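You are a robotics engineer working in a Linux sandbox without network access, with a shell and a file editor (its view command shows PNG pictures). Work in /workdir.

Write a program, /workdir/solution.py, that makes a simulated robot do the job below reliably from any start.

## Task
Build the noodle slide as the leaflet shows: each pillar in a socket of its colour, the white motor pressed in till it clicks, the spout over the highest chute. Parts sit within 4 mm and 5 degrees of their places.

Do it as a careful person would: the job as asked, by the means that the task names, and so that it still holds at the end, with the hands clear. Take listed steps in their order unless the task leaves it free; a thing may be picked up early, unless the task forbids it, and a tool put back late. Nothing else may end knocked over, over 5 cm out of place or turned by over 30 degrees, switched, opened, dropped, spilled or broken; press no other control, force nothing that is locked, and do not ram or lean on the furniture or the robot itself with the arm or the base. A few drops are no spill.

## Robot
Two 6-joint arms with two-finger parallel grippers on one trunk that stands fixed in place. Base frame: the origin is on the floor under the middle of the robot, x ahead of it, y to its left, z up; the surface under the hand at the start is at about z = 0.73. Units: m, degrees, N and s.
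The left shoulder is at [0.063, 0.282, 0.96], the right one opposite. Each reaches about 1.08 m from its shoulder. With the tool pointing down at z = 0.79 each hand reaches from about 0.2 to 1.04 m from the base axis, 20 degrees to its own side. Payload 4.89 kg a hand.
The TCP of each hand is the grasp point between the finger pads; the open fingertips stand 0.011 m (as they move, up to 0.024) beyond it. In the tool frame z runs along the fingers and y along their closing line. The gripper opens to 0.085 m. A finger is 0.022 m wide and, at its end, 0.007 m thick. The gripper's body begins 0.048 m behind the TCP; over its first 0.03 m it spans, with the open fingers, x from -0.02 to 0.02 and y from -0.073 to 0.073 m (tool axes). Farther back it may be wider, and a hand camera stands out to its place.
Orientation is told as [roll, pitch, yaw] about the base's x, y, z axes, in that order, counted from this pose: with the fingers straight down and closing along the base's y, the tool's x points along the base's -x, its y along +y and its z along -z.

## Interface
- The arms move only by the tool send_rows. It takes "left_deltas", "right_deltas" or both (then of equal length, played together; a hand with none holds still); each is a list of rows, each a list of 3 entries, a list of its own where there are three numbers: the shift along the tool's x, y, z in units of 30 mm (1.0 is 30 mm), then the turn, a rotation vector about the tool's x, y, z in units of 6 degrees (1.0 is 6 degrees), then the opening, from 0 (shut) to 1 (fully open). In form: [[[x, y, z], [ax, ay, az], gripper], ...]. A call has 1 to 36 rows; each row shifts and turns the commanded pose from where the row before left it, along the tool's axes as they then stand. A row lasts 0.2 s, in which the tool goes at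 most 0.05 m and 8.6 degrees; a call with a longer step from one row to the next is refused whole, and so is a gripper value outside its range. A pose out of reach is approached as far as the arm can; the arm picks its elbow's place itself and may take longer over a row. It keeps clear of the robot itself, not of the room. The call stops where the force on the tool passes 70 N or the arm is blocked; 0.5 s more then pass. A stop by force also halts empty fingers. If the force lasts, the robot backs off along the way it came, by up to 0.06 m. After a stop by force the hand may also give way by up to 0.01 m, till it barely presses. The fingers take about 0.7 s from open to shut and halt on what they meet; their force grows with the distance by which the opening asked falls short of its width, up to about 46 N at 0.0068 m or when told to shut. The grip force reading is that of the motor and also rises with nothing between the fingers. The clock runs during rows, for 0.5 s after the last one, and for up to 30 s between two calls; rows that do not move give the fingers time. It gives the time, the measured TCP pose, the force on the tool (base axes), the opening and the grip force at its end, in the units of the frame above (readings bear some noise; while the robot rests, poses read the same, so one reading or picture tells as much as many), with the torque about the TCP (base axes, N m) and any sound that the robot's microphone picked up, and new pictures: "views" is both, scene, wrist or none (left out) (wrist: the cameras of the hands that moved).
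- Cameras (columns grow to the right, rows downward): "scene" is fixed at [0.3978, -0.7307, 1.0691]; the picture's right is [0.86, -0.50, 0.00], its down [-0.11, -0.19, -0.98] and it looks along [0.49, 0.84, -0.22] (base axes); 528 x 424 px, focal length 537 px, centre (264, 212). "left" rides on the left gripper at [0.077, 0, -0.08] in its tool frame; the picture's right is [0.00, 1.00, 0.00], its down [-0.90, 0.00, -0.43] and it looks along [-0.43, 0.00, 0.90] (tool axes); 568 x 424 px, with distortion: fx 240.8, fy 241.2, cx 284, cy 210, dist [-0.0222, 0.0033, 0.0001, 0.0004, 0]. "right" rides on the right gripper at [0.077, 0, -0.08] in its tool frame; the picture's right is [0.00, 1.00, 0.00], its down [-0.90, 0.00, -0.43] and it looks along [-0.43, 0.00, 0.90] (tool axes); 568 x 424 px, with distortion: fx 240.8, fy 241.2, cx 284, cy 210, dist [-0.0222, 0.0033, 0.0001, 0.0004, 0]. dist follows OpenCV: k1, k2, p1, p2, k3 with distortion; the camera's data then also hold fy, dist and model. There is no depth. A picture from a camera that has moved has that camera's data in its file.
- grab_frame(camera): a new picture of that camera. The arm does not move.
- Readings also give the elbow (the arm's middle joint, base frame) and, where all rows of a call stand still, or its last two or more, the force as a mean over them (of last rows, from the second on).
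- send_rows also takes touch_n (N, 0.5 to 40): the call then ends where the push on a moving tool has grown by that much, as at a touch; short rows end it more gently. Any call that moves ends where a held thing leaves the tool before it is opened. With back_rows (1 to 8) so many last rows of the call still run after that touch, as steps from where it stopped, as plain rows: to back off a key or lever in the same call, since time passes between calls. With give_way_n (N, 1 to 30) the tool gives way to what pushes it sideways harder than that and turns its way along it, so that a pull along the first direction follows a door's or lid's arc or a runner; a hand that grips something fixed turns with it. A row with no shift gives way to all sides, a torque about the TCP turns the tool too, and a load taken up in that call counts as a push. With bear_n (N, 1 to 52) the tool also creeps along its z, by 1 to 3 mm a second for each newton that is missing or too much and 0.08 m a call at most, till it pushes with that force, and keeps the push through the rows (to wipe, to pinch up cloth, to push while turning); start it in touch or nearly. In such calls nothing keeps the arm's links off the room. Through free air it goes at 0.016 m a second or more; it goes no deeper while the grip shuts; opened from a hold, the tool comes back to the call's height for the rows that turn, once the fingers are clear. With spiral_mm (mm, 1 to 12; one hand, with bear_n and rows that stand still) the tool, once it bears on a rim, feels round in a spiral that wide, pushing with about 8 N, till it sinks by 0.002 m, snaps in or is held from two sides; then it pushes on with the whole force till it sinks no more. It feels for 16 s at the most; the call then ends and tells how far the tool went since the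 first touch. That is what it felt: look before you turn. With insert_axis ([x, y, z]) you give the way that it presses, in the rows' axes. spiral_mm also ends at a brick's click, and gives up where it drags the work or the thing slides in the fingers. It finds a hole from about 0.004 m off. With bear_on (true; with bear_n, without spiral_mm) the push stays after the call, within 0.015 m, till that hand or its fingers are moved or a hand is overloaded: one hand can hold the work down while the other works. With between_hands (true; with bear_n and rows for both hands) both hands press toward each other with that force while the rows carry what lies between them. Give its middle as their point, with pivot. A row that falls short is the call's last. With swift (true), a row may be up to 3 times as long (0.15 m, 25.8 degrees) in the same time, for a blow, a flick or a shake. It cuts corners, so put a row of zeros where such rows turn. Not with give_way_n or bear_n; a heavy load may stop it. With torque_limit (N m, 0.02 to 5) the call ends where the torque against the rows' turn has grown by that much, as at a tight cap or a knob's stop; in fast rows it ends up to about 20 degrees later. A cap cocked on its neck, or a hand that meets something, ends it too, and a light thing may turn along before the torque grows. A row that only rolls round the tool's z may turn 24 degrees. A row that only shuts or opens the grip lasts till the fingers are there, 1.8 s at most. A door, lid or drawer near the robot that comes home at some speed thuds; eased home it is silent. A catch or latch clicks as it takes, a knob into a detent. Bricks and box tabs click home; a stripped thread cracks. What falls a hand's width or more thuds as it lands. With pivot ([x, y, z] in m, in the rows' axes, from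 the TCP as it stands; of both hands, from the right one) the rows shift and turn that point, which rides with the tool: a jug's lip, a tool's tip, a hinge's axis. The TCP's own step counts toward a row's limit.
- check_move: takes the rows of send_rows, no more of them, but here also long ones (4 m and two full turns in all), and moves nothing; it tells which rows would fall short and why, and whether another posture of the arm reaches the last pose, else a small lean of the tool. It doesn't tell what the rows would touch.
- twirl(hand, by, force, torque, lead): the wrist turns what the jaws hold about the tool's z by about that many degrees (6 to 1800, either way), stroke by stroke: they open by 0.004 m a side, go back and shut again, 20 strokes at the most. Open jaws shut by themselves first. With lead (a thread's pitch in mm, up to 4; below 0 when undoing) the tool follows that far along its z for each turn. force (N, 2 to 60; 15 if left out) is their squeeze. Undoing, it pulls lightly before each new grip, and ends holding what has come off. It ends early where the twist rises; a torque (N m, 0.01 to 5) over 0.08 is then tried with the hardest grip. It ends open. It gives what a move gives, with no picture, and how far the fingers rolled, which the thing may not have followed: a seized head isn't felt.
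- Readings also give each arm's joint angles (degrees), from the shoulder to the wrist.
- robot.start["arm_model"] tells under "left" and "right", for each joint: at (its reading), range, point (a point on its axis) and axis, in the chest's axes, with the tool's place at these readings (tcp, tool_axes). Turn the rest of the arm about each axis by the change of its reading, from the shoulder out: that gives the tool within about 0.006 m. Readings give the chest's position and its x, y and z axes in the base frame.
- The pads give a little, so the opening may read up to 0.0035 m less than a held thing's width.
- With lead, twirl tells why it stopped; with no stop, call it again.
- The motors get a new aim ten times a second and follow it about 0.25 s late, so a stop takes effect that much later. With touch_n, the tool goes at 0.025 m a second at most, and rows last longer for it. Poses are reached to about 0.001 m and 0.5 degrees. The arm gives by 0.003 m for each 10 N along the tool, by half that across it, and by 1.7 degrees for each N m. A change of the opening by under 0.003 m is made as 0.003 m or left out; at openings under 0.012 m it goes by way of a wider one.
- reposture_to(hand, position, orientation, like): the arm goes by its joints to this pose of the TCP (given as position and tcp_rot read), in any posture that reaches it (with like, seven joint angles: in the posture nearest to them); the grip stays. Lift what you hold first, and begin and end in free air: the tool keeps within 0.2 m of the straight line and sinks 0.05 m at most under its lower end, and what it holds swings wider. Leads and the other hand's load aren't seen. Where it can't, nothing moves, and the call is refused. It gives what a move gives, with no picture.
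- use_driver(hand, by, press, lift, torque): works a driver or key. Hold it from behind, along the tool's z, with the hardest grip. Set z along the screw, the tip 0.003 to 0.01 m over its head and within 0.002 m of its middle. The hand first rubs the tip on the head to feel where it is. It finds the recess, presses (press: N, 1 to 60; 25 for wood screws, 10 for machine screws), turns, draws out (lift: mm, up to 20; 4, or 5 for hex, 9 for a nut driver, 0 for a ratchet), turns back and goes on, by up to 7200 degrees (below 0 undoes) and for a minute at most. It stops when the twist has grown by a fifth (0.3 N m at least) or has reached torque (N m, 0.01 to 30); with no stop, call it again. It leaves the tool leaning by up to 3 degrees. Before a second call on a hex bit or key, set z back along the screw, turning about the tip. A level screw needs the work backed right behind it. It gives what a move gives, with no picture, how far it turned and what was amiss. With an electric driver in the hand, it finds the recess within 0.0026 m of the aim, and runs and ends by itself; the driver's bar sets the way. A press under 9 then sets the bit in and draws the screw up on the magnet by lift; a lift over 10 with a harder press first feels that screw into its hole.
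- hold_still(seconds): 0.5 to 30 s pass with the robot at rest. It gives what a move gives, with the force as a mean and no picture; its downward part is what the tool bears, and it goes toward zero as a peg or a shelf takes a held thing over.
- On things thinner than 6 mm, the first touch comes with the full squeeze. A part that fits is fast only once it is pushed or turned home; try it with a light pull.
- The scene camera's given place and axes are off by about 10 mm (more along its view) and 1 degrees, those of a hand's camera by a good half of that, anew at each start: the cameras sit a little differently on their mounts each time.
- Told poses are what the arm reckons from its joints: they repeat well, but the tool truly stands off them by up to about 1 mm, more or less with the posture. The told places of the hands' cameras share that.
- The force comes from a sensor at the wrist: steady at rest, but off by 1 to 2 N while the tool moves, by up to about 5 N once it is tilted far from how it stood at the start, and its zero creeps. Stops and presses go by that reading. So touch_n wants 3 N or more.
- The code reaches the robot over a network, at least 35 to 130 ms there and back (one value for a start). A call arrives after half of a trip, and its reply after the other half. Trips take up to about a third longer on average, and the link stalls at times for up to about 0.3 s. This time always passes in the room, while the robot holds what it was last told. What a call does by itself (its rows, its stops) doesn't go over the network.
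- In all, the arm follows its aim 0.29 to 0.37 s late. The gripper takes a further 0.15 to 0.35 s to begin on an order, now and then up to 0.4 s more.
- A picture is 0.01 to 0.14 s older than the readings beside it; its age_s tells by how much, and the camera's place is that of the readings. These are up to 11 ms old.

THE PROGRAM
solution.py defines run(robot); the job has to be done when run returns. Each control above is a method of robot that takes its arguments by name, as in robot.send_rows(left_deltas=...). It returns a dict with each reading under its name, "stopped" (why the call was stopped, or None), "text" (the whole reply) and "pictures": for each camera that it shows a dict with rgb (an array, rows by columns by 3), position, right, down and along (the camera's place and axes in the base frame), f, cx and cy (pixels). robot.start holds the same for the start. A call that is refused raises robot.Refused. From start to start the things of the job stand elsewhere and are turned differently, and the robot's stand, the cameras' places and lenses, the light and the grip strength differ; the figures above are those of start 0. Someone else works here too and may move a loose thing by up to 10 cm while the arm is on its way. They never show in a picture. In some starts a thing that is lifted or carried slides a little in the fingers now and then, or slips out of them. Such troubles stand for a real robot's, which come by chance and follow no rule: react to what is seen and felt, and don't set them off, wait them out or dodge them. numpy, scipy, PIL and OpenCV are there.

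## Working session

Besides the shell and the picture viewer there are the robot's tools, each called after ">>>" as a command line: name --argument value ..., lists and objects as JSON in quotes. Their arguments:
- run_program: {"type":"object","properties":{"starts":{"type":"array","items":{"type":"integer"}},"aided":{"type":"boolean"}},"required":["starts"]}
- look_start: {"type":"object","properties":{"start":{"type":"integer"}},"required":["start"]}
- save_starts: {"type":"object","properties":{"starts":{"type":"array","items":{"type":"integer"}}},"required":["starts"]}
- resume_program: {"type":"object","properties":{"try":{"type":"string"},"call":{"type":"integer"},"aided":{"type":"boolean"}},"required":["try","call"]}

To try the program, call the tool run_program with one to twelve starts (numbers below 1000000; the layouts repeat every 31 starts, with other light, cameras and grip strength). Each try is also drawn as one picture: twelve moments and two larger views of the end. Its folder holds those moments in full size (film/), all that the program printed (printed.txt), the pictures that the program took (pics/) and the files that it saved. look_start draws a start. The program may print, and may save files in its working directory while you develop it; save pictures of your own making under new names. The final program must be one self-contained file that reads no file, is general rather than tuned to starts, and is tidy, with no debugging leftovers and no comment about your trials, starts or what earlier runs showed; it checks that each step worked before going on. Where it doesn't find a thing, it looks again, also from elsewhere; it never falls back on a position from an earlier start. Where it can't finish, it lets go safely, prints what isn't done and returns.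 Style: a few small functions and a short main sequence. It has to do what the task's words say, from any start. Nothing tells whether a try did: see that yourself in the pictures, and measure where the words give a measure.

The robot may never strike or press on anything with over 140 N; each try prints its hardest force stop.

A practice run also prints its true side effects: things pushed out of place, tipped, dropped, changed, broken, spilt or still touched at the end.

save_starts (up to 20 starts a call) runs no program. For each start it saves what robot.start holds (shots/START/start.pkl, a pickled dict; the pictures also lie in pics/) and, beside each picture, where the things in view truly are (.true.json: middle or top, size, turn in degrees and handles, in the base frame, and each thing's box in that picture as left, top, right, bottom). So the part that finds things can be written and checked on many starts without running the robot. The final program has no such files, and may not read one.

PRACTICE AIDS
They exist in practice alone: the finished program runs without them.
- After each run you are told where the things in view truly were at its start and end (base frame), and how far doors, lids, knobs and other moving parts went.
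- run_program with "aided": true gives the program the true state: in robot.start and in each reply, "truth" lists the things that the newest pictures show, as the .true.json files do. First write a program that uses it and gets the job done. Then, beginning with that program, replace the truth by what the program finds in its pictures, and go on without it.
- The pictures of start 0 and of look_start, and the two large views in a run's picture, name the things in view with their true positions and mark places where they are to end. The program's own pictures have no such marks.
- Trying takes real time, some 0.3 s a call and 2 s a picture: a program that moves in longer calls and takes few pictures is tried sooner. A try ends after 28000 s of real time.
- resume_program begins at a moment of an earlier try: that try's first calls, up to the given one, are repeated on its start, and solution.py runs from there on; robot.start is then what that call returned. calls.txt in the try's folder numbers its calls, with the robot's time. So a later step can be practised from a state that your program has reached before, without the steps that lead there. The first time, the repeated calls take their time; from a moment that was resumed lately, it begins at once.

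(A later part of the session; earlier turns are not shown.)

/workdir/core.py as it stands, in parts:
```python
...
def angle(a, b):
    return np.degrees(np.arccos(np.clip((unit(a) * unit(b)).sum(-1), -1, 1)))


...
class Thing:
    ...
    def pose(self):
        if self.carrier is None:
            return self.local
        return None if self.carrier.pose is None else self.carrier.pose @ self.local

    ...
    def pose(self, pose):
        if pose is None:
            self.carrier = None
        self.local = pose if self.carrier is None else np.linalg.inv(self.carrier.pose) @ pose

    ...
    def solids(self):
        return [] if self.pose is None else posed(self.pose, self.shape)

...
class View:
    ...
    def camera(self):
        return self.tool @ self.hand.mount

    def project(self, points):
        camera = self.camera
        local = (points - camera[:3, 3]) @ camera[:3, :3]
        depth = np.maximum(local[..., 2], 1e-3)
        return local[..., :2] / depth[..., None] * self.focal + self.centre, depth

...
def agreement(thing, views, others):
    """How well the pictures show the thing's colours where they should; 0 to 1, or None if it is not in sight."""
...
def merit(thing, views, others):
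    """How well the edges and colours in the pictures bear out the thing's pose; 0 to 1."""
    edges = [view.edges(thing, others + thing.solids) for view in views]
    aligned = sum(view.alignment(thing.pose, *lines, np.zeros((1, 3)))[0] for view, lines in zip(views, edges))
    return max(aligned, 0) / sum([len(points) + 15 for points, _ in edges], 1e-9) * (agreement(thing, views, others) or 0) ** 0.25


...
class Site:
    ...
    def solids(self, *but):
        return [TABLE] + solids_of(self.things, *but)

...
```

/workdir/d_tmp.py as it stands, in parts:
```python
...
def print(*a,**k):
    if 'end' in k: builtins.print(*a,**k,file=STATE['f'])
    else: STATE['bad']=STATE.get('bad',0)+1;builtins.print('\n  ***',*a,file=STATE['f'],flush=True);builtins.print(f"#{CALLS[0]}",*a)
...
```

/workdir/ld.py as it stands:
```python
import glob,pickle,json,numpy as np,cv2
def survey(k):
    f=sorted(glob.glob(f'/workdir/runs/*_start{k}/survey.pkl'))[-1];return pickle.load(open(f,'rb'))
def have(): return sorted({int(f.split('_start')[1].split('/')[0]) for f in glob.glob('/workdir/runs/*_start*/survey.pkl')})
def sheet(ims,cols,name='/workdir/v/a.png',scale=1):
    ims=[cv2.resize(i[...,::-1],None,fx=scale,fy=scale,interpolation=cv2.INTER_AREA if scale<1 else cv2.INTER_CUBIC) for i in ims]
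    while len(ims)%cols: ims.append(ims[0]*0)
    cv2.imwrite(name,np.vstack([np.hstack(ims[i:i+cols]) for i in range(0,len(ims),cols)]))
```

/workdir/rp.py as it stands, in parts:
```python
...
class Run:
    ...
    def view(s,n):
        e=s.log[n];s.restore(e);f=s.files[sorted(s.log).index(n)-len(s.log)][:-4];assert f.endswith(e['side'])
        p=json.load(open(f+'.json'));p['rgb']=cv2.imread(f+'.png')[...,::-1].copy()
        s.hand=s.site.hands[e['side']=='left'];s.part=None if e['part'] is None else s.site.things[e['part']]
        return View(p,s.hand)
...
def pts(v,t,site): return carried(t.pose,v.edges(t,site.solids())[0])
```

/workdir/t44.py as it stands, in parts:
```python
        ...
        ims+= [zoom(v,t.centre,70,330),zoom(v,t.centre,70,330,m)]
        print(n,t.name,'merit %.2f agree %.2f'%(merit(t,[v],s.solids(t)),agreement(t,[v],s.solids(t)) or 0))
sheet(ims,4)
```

```bash
cd /workdir; t() { echo "== $1"; grep -v "^$\|OVER\|off - $" runs/026_start$1/log.txt | sed -n "/$2/,\$p" | head -$3 | cut -c1-260; }; t 164 "^#5[0-9][0-9] .*riser" 14; t 170 "DROP#202" 14; t 167 "DROP#519" 22
```

```text
== 164
#597 1424s riser r38/38 [ 739.4 -306.7  797.5]  ght#601:56/1.1/0d f6:0.6 ght#604:52/0.5/0d f30:0.4 hold#608:0/0.3/0.1d w27.5 
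    put SLID#610:20/3.7/-8.8d 
  TRUTH#610 riser [874. -17. 878.] tilt0 off [ 2.5 -8.7  2.1] tub:50/1.1 SLID#613:50/2.8/-4.9d 
  TRUTH#613 riser [872.  -8. 861.] tilt9 off [  6.3 -13.7   1.6] tub:52/0.4 mot:42/0.5 SLID#616:53/5.6/-6.1d 
  TRUTH#616 riser [870.  -4. 860.] tilt14 off [  7.8 -21.    5.5] tub:54/0.2 mot:36/0.8 SLID#619:50/4.7/-9.4d tub:57/0.2 mot:36/0.8 f14:1.3 
  TRUTH#625 riser [853.  74. 756.] tilt90 off [ 23.9 -92.1  70. ] tub:55/0.3 mot:41/0.1 ted#625:5/1.3/0d tub:54/0.1 mot:46/0.9 ted#629:0/2.0/0d tub:55/0.4 mot:50/0.2 ted#631:0/1.9/0d 
  *** riser: it does not sit right
  FIND#657 riser (array([852.8,  73.5, 756.9]), 89, np.float64(0.37)) cpu 13 miss119.2/88.6 
#657 1563s riser r38/38 [ 735.9 -186.6  798.2]  ght#661:70/1.1/0d f6:0.9 ght#665:65/0.2/0d f30:0.9 hold#670:0/0.1/0.0d w27.9 
    put hold#672:0/0.1/0.0d tub:51/0.7 f14:5.7 tub:56/0.4 mot:66/0.2 ted#681:57/0.8/0d miss0.8/0.5 
  *** riser: no grip reaches both the part and its seat
miss197.7/88.6 
  *** riser: no grip reaches both the part and its seat
miss197.7/88.6 
== 170
  DROP#202 red pillar row 23/28 at [708.9 163.9 812. ] 
  *** red pillar: dropped
  TRUTH#205 red [726. 188. 767.] tilt132 off [-85.7 -23.8  -0. ] 
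  FIND#229 red pillar (array([727.1, 187.2, 767.7]), 135, np.float64(0.39)) cpu 12 miss28.6/135.1 
#229 564s red pillar l37/67 [727.1 187.2 767.7] STATION ght#232:59/0.7/1d f6:0.6 ght#235:58/0.1/0d f30:0.7 hold#240:60/0.6/0.5d w24.0 
    put hold#242:56/0.6/0.3d hold#244:56/0.4/0.2d f5:6.2 
  *** red pillar: the left hand did not arrive: out of reach
miss430.5/89.8 
#249 623s red pillar r25/65 [ 539.6 -231.   772.3] STATION 
  *** red pillar: the left hand did not arrive: out of reach
miss430.5/89.8 
#250 629s red pillar r25/65 [ 539.6 -231.   772.3] STATION 
  *** red pillar: the left hand did not arrive: out of reach
miss430.5/89.8 
== 167
  DROP#519 riser row 0/35 at [ 810.  -258.2  927.5] 
  *** riser: dropped
  TRUTH#522 riser [ 894. -385.  744.] tilt90 off [ 14.7 642.1  87. ] 
  FIND#547 riser (array([ 894.7, -385.1,  743.5]), 90, np.float64(0.42)) cpu 10 miss668.9/90.2 
#547 1290s riser r0/0 [ 894.7 -385.1  743.5] STATION ght#550:59/0.9/0d f6:0.8 ght#554:57/0.3/0d f30:0.8 hold#559:52/0.6/-0.0d w28.0 
    put hold#561:49/0.4/-0.1d f5:4.7 ted#567:54/2.9/1d miss2.9/1.0 miss337.4/90.0 
#567 1352s riser l25/65 [630.4 224.8 744. ]  ght#571:64/1.6/0d f6:1.0 ght#575:63/0.2/0d f30:0.5 hold#579:59/0.2/-0.2d w27.6 
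    put hold#581:43/1.1/0.5d ris:38/2.4 hold#583:49/0.2/0.2d ris:47/3.1 f14:5.4 tub:50/1.9 ris:71/0.2 ted#590:46/0.3/0d miss0.3/0.4 
#605 1451s black pillar r15/15 [ 924.6 -174.5  854. ] STATION ght#608:63/0.7/0d f6:0.4 ght#611:62/0.5/0d f30:0.3 hold#614:61/0.1/0.1d w23.9 
    put hold#616:62/0.0/-0.0d pil:74/1.4 f14:5.8 pil:74/0.4 ted#624:63/1.3/0d miss1.3/0.2 miss482.4/154.6 
#624 1487s spout r40/40 [1047.9 -150.6  740. ] STATION ght#627:54/0.5/0d f6:0.8 ght#631:57/0.1/0d f30:0.2 hold#635:57/0.8/0.6d w27.6 
    put hold#638:55/0.6/0.3d f5:4.5 ted#644:50/0.9/1d miss0.9/0.5 miss581.2/103.3 
#644 1552s spout l40/50 [ 700.7 -259.4  769.3] STATION ght#648:59/2.5/1d f6:0.5 ght#651:54/0.6/0d f30:0.6 hold#655:45/0.5/0.4d w27.6 
    put SLID#657:44/1.0/-2.3d ris:46/0.7 hold#660:51/0.1/-0.1d ris:38/1.0 f14:4.4 ris:61/1.4 ted#666:55/0.8/1d miss0.8/0.6 miss35.7/85.7 
#666 1610s spout l15/15 [934.2 259.2 999.5]  ght#668:24/1.5/0d 
  *** spout: it is not where it was
  FIND#695 spout (array([934. , 257.4, 999.5]), 0, np.float64(0.41)) cpu 46 miss33.8/85.5 
#695 1677s spout l15/15 [934.  257.4 999.5]  ght#699:26/0.2/0d 
  *** spout: it is not where it was
  FIND#725 spout (array([934.3, 257.6, 999.6]), 0, np.float64(0.46)) cpu 50 miss34.1/85.4 
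#725 1779s spout l15/15 [934.3 257.6 999.6]  ght#729:24/0.4/0d 
  *** spout: it is not where it was
```

```bash
cd /workdir; cat > t72.py <<'E'
from rp import *
ims=[]
for a in sys.argv[1:]:
    run,ns=a.split(':');R=Run(run)
    for n in map(int,ns.split(',')):
        v=R.view(n);s=R.site;t=R.part
        im=np.clip(v.rgb*(105./np.median(v.rgb[v.open>0])),0,255).astype(np.uint8).copy()
        if t.pose is not None:
            for q in v.project(pts(v,t,s))[0]: cv2.circle(im,(int(q[0]),int(q[1])),1,(255,0,0),-1)
            print(run,n,t.name,'merit %.2f'%merit(t,[v],s.solids(t)),agreement(t,[v],s.solids(t)),len(pts(v,t,s)),'axis-view %.0f'%angle(v.camera[:3,3]-t.centre,t.pose[:3,2]))
        cv2.putText(im,run[-3:]+' '+str(n),(5,20),0,.7,(255,255,0),2);ims.append(im)
sheet(ims,3,scale=.8)
E
python t72.py 026_start164:608,610,613 026_start167:666,668,699 026_start178:618 026_start155:640,670
t() { echo "== $1"; grep -v "^$\|OVER\|off - $" runs/026_start$1/log.txt | sed -n "/$2/,\$p" | head -$3 | cut -c1-240; }; t 178 "^#5[0-9][0-9] .*spout" 8; t 155 "DROP#604" 16; t 163 "DROP#550" 5; t 175 "DROP#70" 22
```

```text
026_start164 608 riser merit 0.00 None 24 axis-view 1
026_start164 610 riser merit 0.00 None 23 axis-view 1
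026_start164 613 riser merit 0.50 0.703048128342246 25 axis-view 5
026_start167 666 spout merit 0.55 0.8662745098039215 66 axis-view 28
026_start167 668 spout merit 0.11 0.8804506363949087 59 axis-view 46
026_start167 699 spout merit 0.27 0.884234606123151 59 axis-view 46
026_start178 618 spout merit 0.18 0.3428719723183391 67 axis-view 62
026_start155 640 black pillar merit 0.18 0.10143548447329302 100 axis-view 3
026_start155 670 black pillar merit 0.18 0.020619079092311084 48 axis-view 1
== 178
#591 1353s spout r50/40 [ 643.  -306.4  739.9] STATION ght#595:48/1.1/0d f6:0.8 ght#599:50/0.0/0d f30:1.0 hold#604:43/0.1/0.5d w27.6 
    put hold#606:30/0.7/0.7d bla:61/0.5 f14:5.1 bla:64/0.2 ted#615:35/2.1/3d miss2.1/2.5 miss380.0/113.3 
#615 1408s spout l45/45 [ 900.3 -112.8  986.4]  ght#618:30/6.6/1d 
  *** spout: it is not where it was
  FIND#645 spout (array([ 900. , -111.1,  984.6]), 2, np.float64(0.5)) cpu 48 miss377.9/114.5 
#645 1482s spout l47/45 [ 900.  -111.1  984.6]  ght#649:45/1.0/1d f6:0.4 ght#653:45/0.7/1d f30:0.5 hold#658:36/0.5/-0.3d w27.6 
    put hold#660:35/0.0/-0.2d ris:66/1.2 f14:5.7 ris:61/1.1 ted#669:39/0.4/0d miss0.4/0.4 
#683 1599s black pillar r30/30 [ 923.7 -125.6  854.4]  ght#686:52/0.8/0d f6:0.6 ght#690:51/0.3/0d f30:0.2 hold#695:46/0.9/-0.0d w23.7 
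== 155
  DROP#604 black pillar row 13/22 at [786.7 164.6 970.2] 
  *** black pillar: dropped
  TRUTH#607 chute [794. 279. 951.] tilt3 off [-2.4 -8.3 -1.1] 
  FIND#637 black pillar (array([786.7, 234.9, 783.1]), 74, np.float64(0.42)) cpu 24 miss95.0/74.3 
#637 1466s black pillar l55/30 [786.7 234.9 783.1]  
  TRUTH#640 blue [776. 273. 838.] tilt3 off [-2.2 -4.5 -0.5] 
  TRUTH#640 chute [794. 279. 951.] tilt3 off [-3.5 -8.8 -1.1] ght#640:10/3.2/0d 
  *** black pillar: it is not where it was
  FIND#666 black pillar (array([785.4, 234.8, 782.3]), 75, np.float64(0.48)) cpu 24 miss95.9/75.3 
#666 1537s black pillar l61/22 [785.4 234.8 782.3]  
  TRUTH#670 blue [776. 273. 838.] tilt3 off [-2.9 -4.8 -0.5] 
  TRUTH#670 chute [794. 279. 951.] tilt3 off [-4.1 -9.1 -1.1] ght#670:21/2.9/0d 
  *** black pillar: it is not where it was
  FIND#696 black pillar (array([785.8, 234.6, 781.8]), 75, np.float64(0.43)) cpu 21 miss96.3/75.5 
#696 1618s black pillar l61/22 [785.8 234.6 781.8]  
  TRUTH#700 blue [776. 273. 838.] tilt3 off [-2.3 -5.  -0.5] 
== 163
  DROP#550 spout row 6/23 at [ 718.  -149.5  982.5] 
  *** spout: dropped
  FIND#577 spout (array([ 728.9, -162.8,  740.5]), 90, np.float64(0.32)) cpu 52 miss396.4/157.7 
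  *** spout: no grip reaches both the part and its seat
miss396.4/157.7 
== 175
  DROP#70 motor row 10/27 at [758.5 278.  889.8] 
  *** motor: dropped
  FIND#102 motor (array([725.8, 205.8, 775.8]), 36, np.float64(0.45)) cpu 61 miss160.4/36.5 
#102 295s motor l16/22 [725.8 205.8 775.8]  ght#106:40/1.3/0d f6:0.4 ght#110:37/0.6/0d f30:0.9 SLID#115:39/12.0/-2.1d f30:0.5 hold#117:39/0.1/0.0d w45.6 
    put hold#120:25/0.2/0.3d tub:61/0.7 f14:0.4 tub:62/0.5 ted#125:41/3.1/1d miss3.1/0.7 f10:5.5 bear30 [ 0.2  0.  -0.1] F [-7.9  2.2 30.5] bear42 [ 0.   0.  -0.1] F [-11.4   3.1  43. ] bear52 [0.1 0.  0. ] F [-12.2   1.6  53.2] bear52 [ 0.
  *** motor: it did not click
  FIND#163 motor (array([875.2, 147.6, 776.5]), 180, np.float64(0.55)) cpu 12 miss9.4/179.6 
#163 422s motor l40/50 [875.2 147.6 776.5] STATION ght#167:24/2.0/0d 
  *** motor: it is not where it was
  FIND#193 motor (array([875.2, 147.9, 775. ]), 180, np.float64(0.67)) cpu 12 miss8.0/179.6 
#193 506s motor l40/50 [875.2 147.9 775. ] STATION ght#197:23/7.6/0d 
  *** motor: it is not where it was
  FIND#229 motor (array([875.5, 147.5, 771.2]), 180, np.float64(0.64)) cpu 57 miss4.2/179.5 
#229 633s motor l40/50 [875.5 147.5 771.2] STATION ght#233:73/0.5/0d f6:0.5 ght#237:64/0.7/0d f30:1.0 SLID#242:49/5.8/-4.3d f30:0.6 hold#244:48/0.1/-0.1d w45.9 
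    put hold#246:37/0.9/-0.2d f5:6.3 ted#251:44/1.7/1d miss1.7/0.5 miss351.6/90.0 
#251 693s motor l60/30 [592.5 356.  753. ]  ght#253:58/6.0/0d 
  *** motor: it stands otherwise than planned for
miss349.4/89.9 
#253 699s motor l60/30 [591.  350.1 753.1]  ght#255:59/0.3/0d f6:0.7 ght#257:62/0.5/0d f30:0.8 hold#262:64/0.1/-0.2d w45.9 
    put hold#265:49/0.1/-0.0d tub:61/0.9 f14:6.3 tub:63/0.2 ted#275:47/2.7/0d miss2.7/0.2 f10:7.1 <#279 heard: snap > bear30 [ 0.  -0.2 -1.3] F [-7.2  2.5 30. ] miss443.5/1.4 
#298 798s red pillar r15/15 [ 993.2 -307.7  756. ]  ght#301:61/0.3/0d f6:0.5 ght#304:61/0.1/0d f30:1.8 hold#309:61/0.7/-0.7d w23.9 
    put hold#311:58/0.3/0.0d tub:78/1.1 f14:5.8 tub:77/0.2 ted#320:51/0.4/0d miss0.4/0.4 miss319.9/0.5 
```

View /workdir/v/a.png

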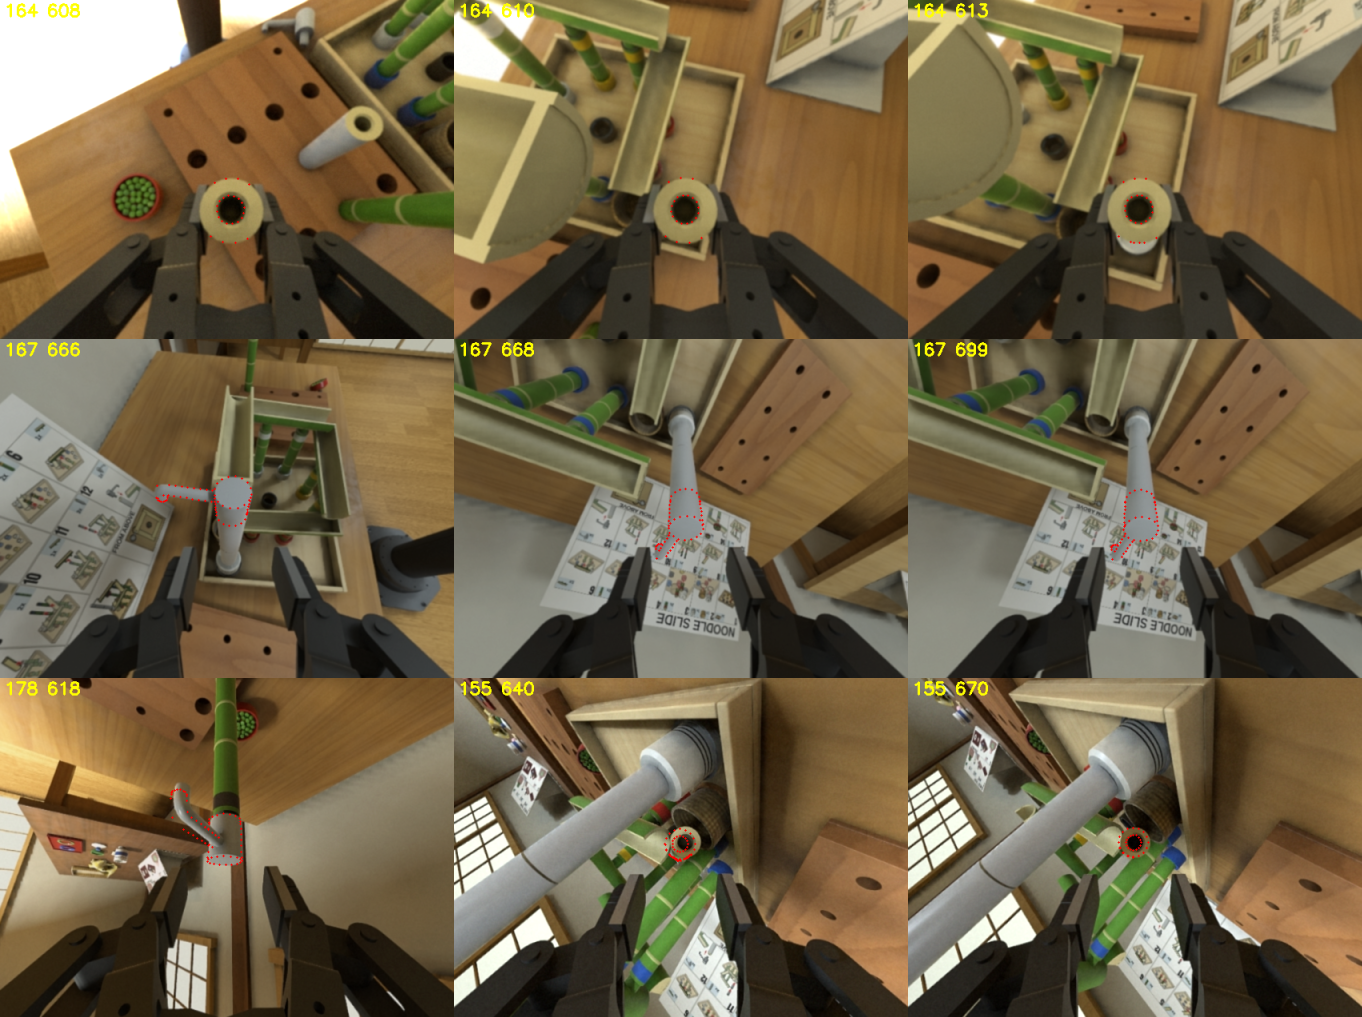

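```bash
cd /workdir && cat src/j_build.py
```

```text
# ---------------------------------------------------------------- taking a part and putting it in

NEAR_DOUBT = (4, 4, 0.5, 0.5, 0.5, 3)
HELD_DOUBT, SLID_DOUBT = (2, 0.7, 2, 1, 2, 1), (6, 0.7, 6, 1, 6, 1)
SLIDES = np.mgrid[-21:21.1:0.75, :1, -21:21.1:0.75].reshape(3, -1).T * MM
BASE_DOUBT = (1.5, 1.5, 0, 0, 0, 0.4)
SEATED_DOUBT = (2, 2, 2, 1.5, 1.5, 1.5)
OVERSHOOT = 0.005
SURE_TUB, FAINT, STILL_THERE = 0.15, 0.22, 0.13


def sight(site, part, views):
    """Fits a loose part to close pictures, or gives it up as lost."""
    planned = part.pose
    if settle(part, views, site.solids(part), NEAR_DOUBT, (10, 6, 3, 2, 2)) < SURE:
        site.lose(part)
        raise Trouble("it is not where it was")
    if length(carried(planned, part.middle) - part.centre) > 0.006 or length(turn_between(planned, part.pose)) > 5:
        raise Trouble("it stands otherwise than planned for")


def take(site, move):
    """Grips the part, aiming by pictures on the way, and lifts it clear."""
    hand, part, opening = move.hand, move.part, move.width + move.slack
    site.travel(hand, backed(part.pose @ move.grip, HOVER), opening)
    views = [hand.picture()]
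    sight(site, part, views)
    hand.adjust(backed(part.pose @ move.grip, HOVER))
    try:
        if hand.feel(part.pose @ move.grip, 6, 0.005) > 0.004:
            raise Trouble("the fingers met something")
        sight(site, part, views + [hand.picture()])
        hand.adjust(part.pose @ move.grip)
        hand.set_fingers(0)
        if abs(hand.width - move.width) > 0.0045:
            raise Trouble("the fingers did not close on it")
    except Trouble:
        hand.withdraw(opening)
        raise
    hand.held, hand.span, hand.slack, hand.fumbles = part, move.width, move.slack, 0
    part.ride(hand)
    lift(site, hand, part.centre[2] + part.depth + LIFT)


def lift(site, hand, height):
    """Raises the held part till its middle is at the height, going on where it has slid in the fingers."""
    for _ in range(3):
        if hand.held.centre[2] < height - 0.006:
            if hand.feel(shifted(hand.pose, (height - hand.held.centre[2]) * UP), 30, 0.005) > 0.008:
                raise Trouble("it did not come free")
            check_hold(site, hand, hand.picture())


def check_grip(site, hand):
    if abs(hand.width - hand.span) > min(0.008, hand.span - 0.0005):
        site.lose(hand.held)
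        raise Trouble("it has left the fingers")


def check_hold(site, hand, view, trust=0.06):
    """Finds how the held part sits in the fingers.

    A slide is believed only if it suits the picture better by the trust, and by more if it goes sideways instead of down."""
    check_grip(site, hand)
    part, others = hand.held, site.solids(hand.held)
    pitched = hand.pose @ frame(turn=np.outer(np.arange(-12, 13), (0, 1, 0))) @ part.local
    slid = scan(part, [view], [], pitched, SLIDES @ hand.pose[:3, :3].T, 4)
    found, gripped = [], np.linalg.inv(part.local)[:, 3]
    for pose, doubt, bonus in [(part.pose, HELD_DOUBT, trust)] + [(pose, SLID_DOUBT, 0) for pose in slid]:
        part.pose = pose
        fit(part, [view], others, doubt, (4, 3, 2, 2), np.linalg.inv(part.local))
        sideways = length((part.pose @ gripped)[:2] - hand.pose[:2, 3]) / MM
        found.append((merit(part, [view], others) + bonus - np.clip(0.025 * (sideways - 1.5), 0, 0.1), part.pose))
    part.pose = max(found, key=lambda pair: pair[0])[1]


def check_bases(site, seat, views):
    """Fits what the seat belongs to."""
    tub = site.tub
    if seat.final and belied(tub, views, site.solids(tub), BASE_DOUBT, SURE_TUB):
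        site.lose(tub)
        raise Trouble("the tub is not where it was")
    for base in seat.bases:
        if base is not tub:
            if base.carrier is tub:
                base.pose = base.seat.goal(base)
            fit(base, views, site.solids(base), BASE_DOUBT)


def line_up(site, hand, seat, side_views):
    """Brings the held part just over its seat, by pictures. Returns the pose of the tool that seats it."""
    part = hand.held
    for _ in range(4):
        view = hand.picture()
        check_hold(site, hand, view)
        check_bases(site, seat, [view] + side_views)
        goal = seat.goal(part) @ np.linalg.inv(part.local)
        turn, aside = length(turn_between(hand.pose, goal)), length(goal[:2, 3] - hand.pose[:2, 3])
        if turn > 10 or aside > 0.015:
            raise Trouble("it has shifted")
        hand.adjust(shifted(goal, (part.depth + 0.008) * UP))
        if turn < 1.5 and aside < 0.003:
            break
    return goal


def insert(site, hand, seat):
    """Lowers the held part into its seat, feeling for the hole if it lands on the rim and pushing on if it sticks."""
    part = hand.held
    snug, side_views = seat.bases and part.depth > 0.005, []
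    for spiral in (4, 6):
        goal, unloaded = line_up(site, hand, seat, side_views), hand.force
        hand.feel(shifted(goal, -OVERSHOOT * UP), 14 if snug else 5, 0.002)
        if snug and hand.above(goal) > 0.7 * part.depth:
            hand.bear_down(12, 10, spiral_mm=spiral)
        for force in (20, 28):
            if snug and 0.003 < hand.above(goal) < 0.7 * part.depth:
                hand.ease(unloaded)
                hand.feel(shifted(hand.pose, -(hand.above(goal) + OVERSHOOT) * UP), force, 0.001)
        seated = hand.above(goal) < (max(0.0045, 0.45 * part.depth) if snug else 0.007)
        hand.ease(unloaded)
        if seated:
            return
        hand.move(shifted(hand.pose, (part.depth + LIFT - hand.above(goal)) * UP), 0.005)
        above = hand.pose
        side_views = [site.look([hand], seat.pose[:3, 3] + 0.03 * RING[::4] + 0.03 * UP, 0.2, [hand.picture()])]
        check_hold(site, hand, side_views[0], trust=0)
        site.travel(hand, above)
    raise Trouble("it does not go in")


def check_seated(site, hand, part, seat):
    """Makes sure, from several sides if need be, that the part sits on its seat."""
    views = [hand.picture()]
    while True:
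        part.pose = seat.goal(part)
        check_bases(site, seat, views)
        part.pose = seat.goal(part)
        if not seat.bases and len(views) > 1:
            nudge(part, views, site.solids(part))
        seen = settle(part, views, site.solids(part), SEATED_DOUBT) > (SURE if len(views) < 3 else FAINT)
        if seen and max(seat.miss(part)) < 4:
            part.pose = seat.goal(part)
            return
        if len(views) == 3:
            if seen and not seat.final:
                return
            if not seen:
                site.lose(part)
            raise Trouble("it does not sit right")
        views.append(site.look_at([hand] + site.hands, part, 0.15, views))


def put(site, move):
    """Carries the held part to its target, seats it, lets go and checks it."""
    hand, part, seat = move.hand, move.part, move.target
    site.travel(hand, shifted(move.tool, (part.depth + LIFT) * UP))
    insert(site, hand, seat)
    hand.let_go()
    if not (part.name == "motor" and site.clicked()):
        check_seated(site, hand, part, seat)
    if seat.final:
        build_in(site, part, seat)


def build_in(site, part, seat):
    """Notes that a seated part belongs to the slide; the motor is pressed home first."""
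    part.pose, part.seat = seat.goal(part), seat
    if part.name == "motor":
        press_home(site, part)
    part.ride(site.tub)


def look_over(site, steps):
    """Looks at the slide from all round, and gives up as lost whatever has come off the pillars or the motor."""
    views, place = [], site.tub.centre + 0.1 * UP
    for hand in site.nearest_hands(place):
        site.look_round([hand], place, 0.25, views, 3)
    for part, seat in steps:
        if part.carrier is site.tub and site.tub not in seat.bases:
            others, pose = site.solids(part), part.pose
            gone = belied(part, facing(views, part, others, 3), others, SEATED_DOUBT, STILL_THERE)
            part.pose = pose
            if gone or any(base.pose is None for base in seat.bases):
                site.lose(part)


def held_as_planned(move):
    slip = move.part.local @ move.grip
    return length(slip[:3, 3]) < 0.003 and length(turn_between(np.eye(4), slip)) < 3


def account_for(site, part):
    """Notes what has left the fingers and looks for whatever is missing. Tells whether the part and the tub are there."""
    for hand in site.hands:
        if hand.held:
            with contextlib.suppress(Trouble):
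                check_grip(site, hand)
    missing = [thing for thing in (site.tub, *site.lost, part) if thing.pose is None]
    if missing:
        site.find(missing[0])
    return site.tub.pose is not None and part.pose is not None


def bring(site, part, seat):
    """Gets the part onto its seat, trying other grips and ways when something fails. Returns how often it did."""
    troubles = 0
    for moves in range(30):
        if troubles == 8 or not account_for(site, part):
            break
        try:
            if part.carrier is None and max(seat.miss(part)) < 3:
                build_in(site, part, seat)
                return troubles
            move = choose(site, part, seat)
            if not move.hand.held:
                take(site, move)
            if held_as_planned(move):
                put(site, move)
                if move.target is seat:
                    return troubles
        except Trouble as trouble:
            troubles += 1
            for hand in site.hands:
                hand.fumbles += 1
            print(f"{part.name}: {trouble}")
        part.grips["fee"] += site.dice.uniform(0, 0.5 * troubles + 0.1 * moves, len(part.grips))
    raise Trouble(f"the {part.name} could not be placed")


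def press_home(site, motor):
    """Presses on the motor with shut fingers, harder each time, till it has clicked."""
    if site.clicked():
        return
    leans = np.vstack([spins(12) @ frame(turn=(0, lean, 0)) for lean in (-40, -25, -12, 0, 12, 25, 40)])
    tools = shifted(backed(leans @ TOOL_DOWN, fingertip(0)), carried(motor.pose, 0.066 * UP)[0])
    costs = np.array([tool_costs(hand.arm, tools, 0, 0, -0.02, site.obstacles(hand, motor)) + 20 * (1 + tools[:, 2, 2])
                      + length(hand.arm.joints(tools) - hand.arm.joints(hand.pose)) for hand in site.hands])
    if np.isinf(costs.min()):
        raise Trouble("no hand can press on it")
    side, turn = np.unravel_index(costs.argmin(), costs.shape)
    hand, tool = site.hands[side], tools[turn]
    site.travel(hand, tool, 0.0)
    unloaded = hand.force
    on_top = 0.001 < hand.feel(shifted(tool, -(0.016 + OVERSHOOT) * UP), 10, 0.002) < 0.017
    for force in (30, 42, 52, 52):
        if on_top and not site.clicked():
            hand.bear_down(force, 12)
    hand.ease(unloaded)
    hand.move(tool)
    if not site.clicked():
        site.lose(motor)
        raise Trouble("it did not click")


def stand_down(site):
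    """Sets down what a hand may still hold, and takes both hands clear of the table."""
    for hand in sorted(site.hands, key=lambda hand: hand.held is None):
        try:
            if hand.held:
                with contextlib.suppress(Trouble):
                    site.travel(hand, shifted(parking(site, hand.held).tool, (hand.held.depth + LIFT) * UP))
                hand.feel(shifted(hand.pose, (TABLE_Z - hand.pose[2, 3]) * UP), 6, 0.004)
                hand.let_go()
            site.travel(hand, hand.home)
        except Trouble as trouble:
            print(f"The {hand.side} hand is not clear: {trouble}.")


def unbuilt(site, steps):
    return [(part, seat) for part, seat in steps if part.carrier is not site.tub]


def build(site, steps):
    """Takes the steps in their order. The slide is looked over after any trouble and at the end."""
    for _ in range(len(steps) + 6):
        if unbuilt(site, steps):
            troubles = bring(site, *unbuilt(site, steps)[0])
            if troubles or not unbuilt(site, steps):
                look_over(site, steps)
    if unbuilt(site, steps):
        raise Trouble("parts keep coming off")


def run(robot):
    site = Site(robot)
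    steps = leaflet_steps(site)
    try:
        site.get_acquainted(robot.start)
        build(site, steps)
    except Trouble as trouble:
        print(f"Stopped, as {trouble}. Not built in: {', '.join(part.name for part, _ in unbuilt(site, steps))}.")
    stand_down(site)
```

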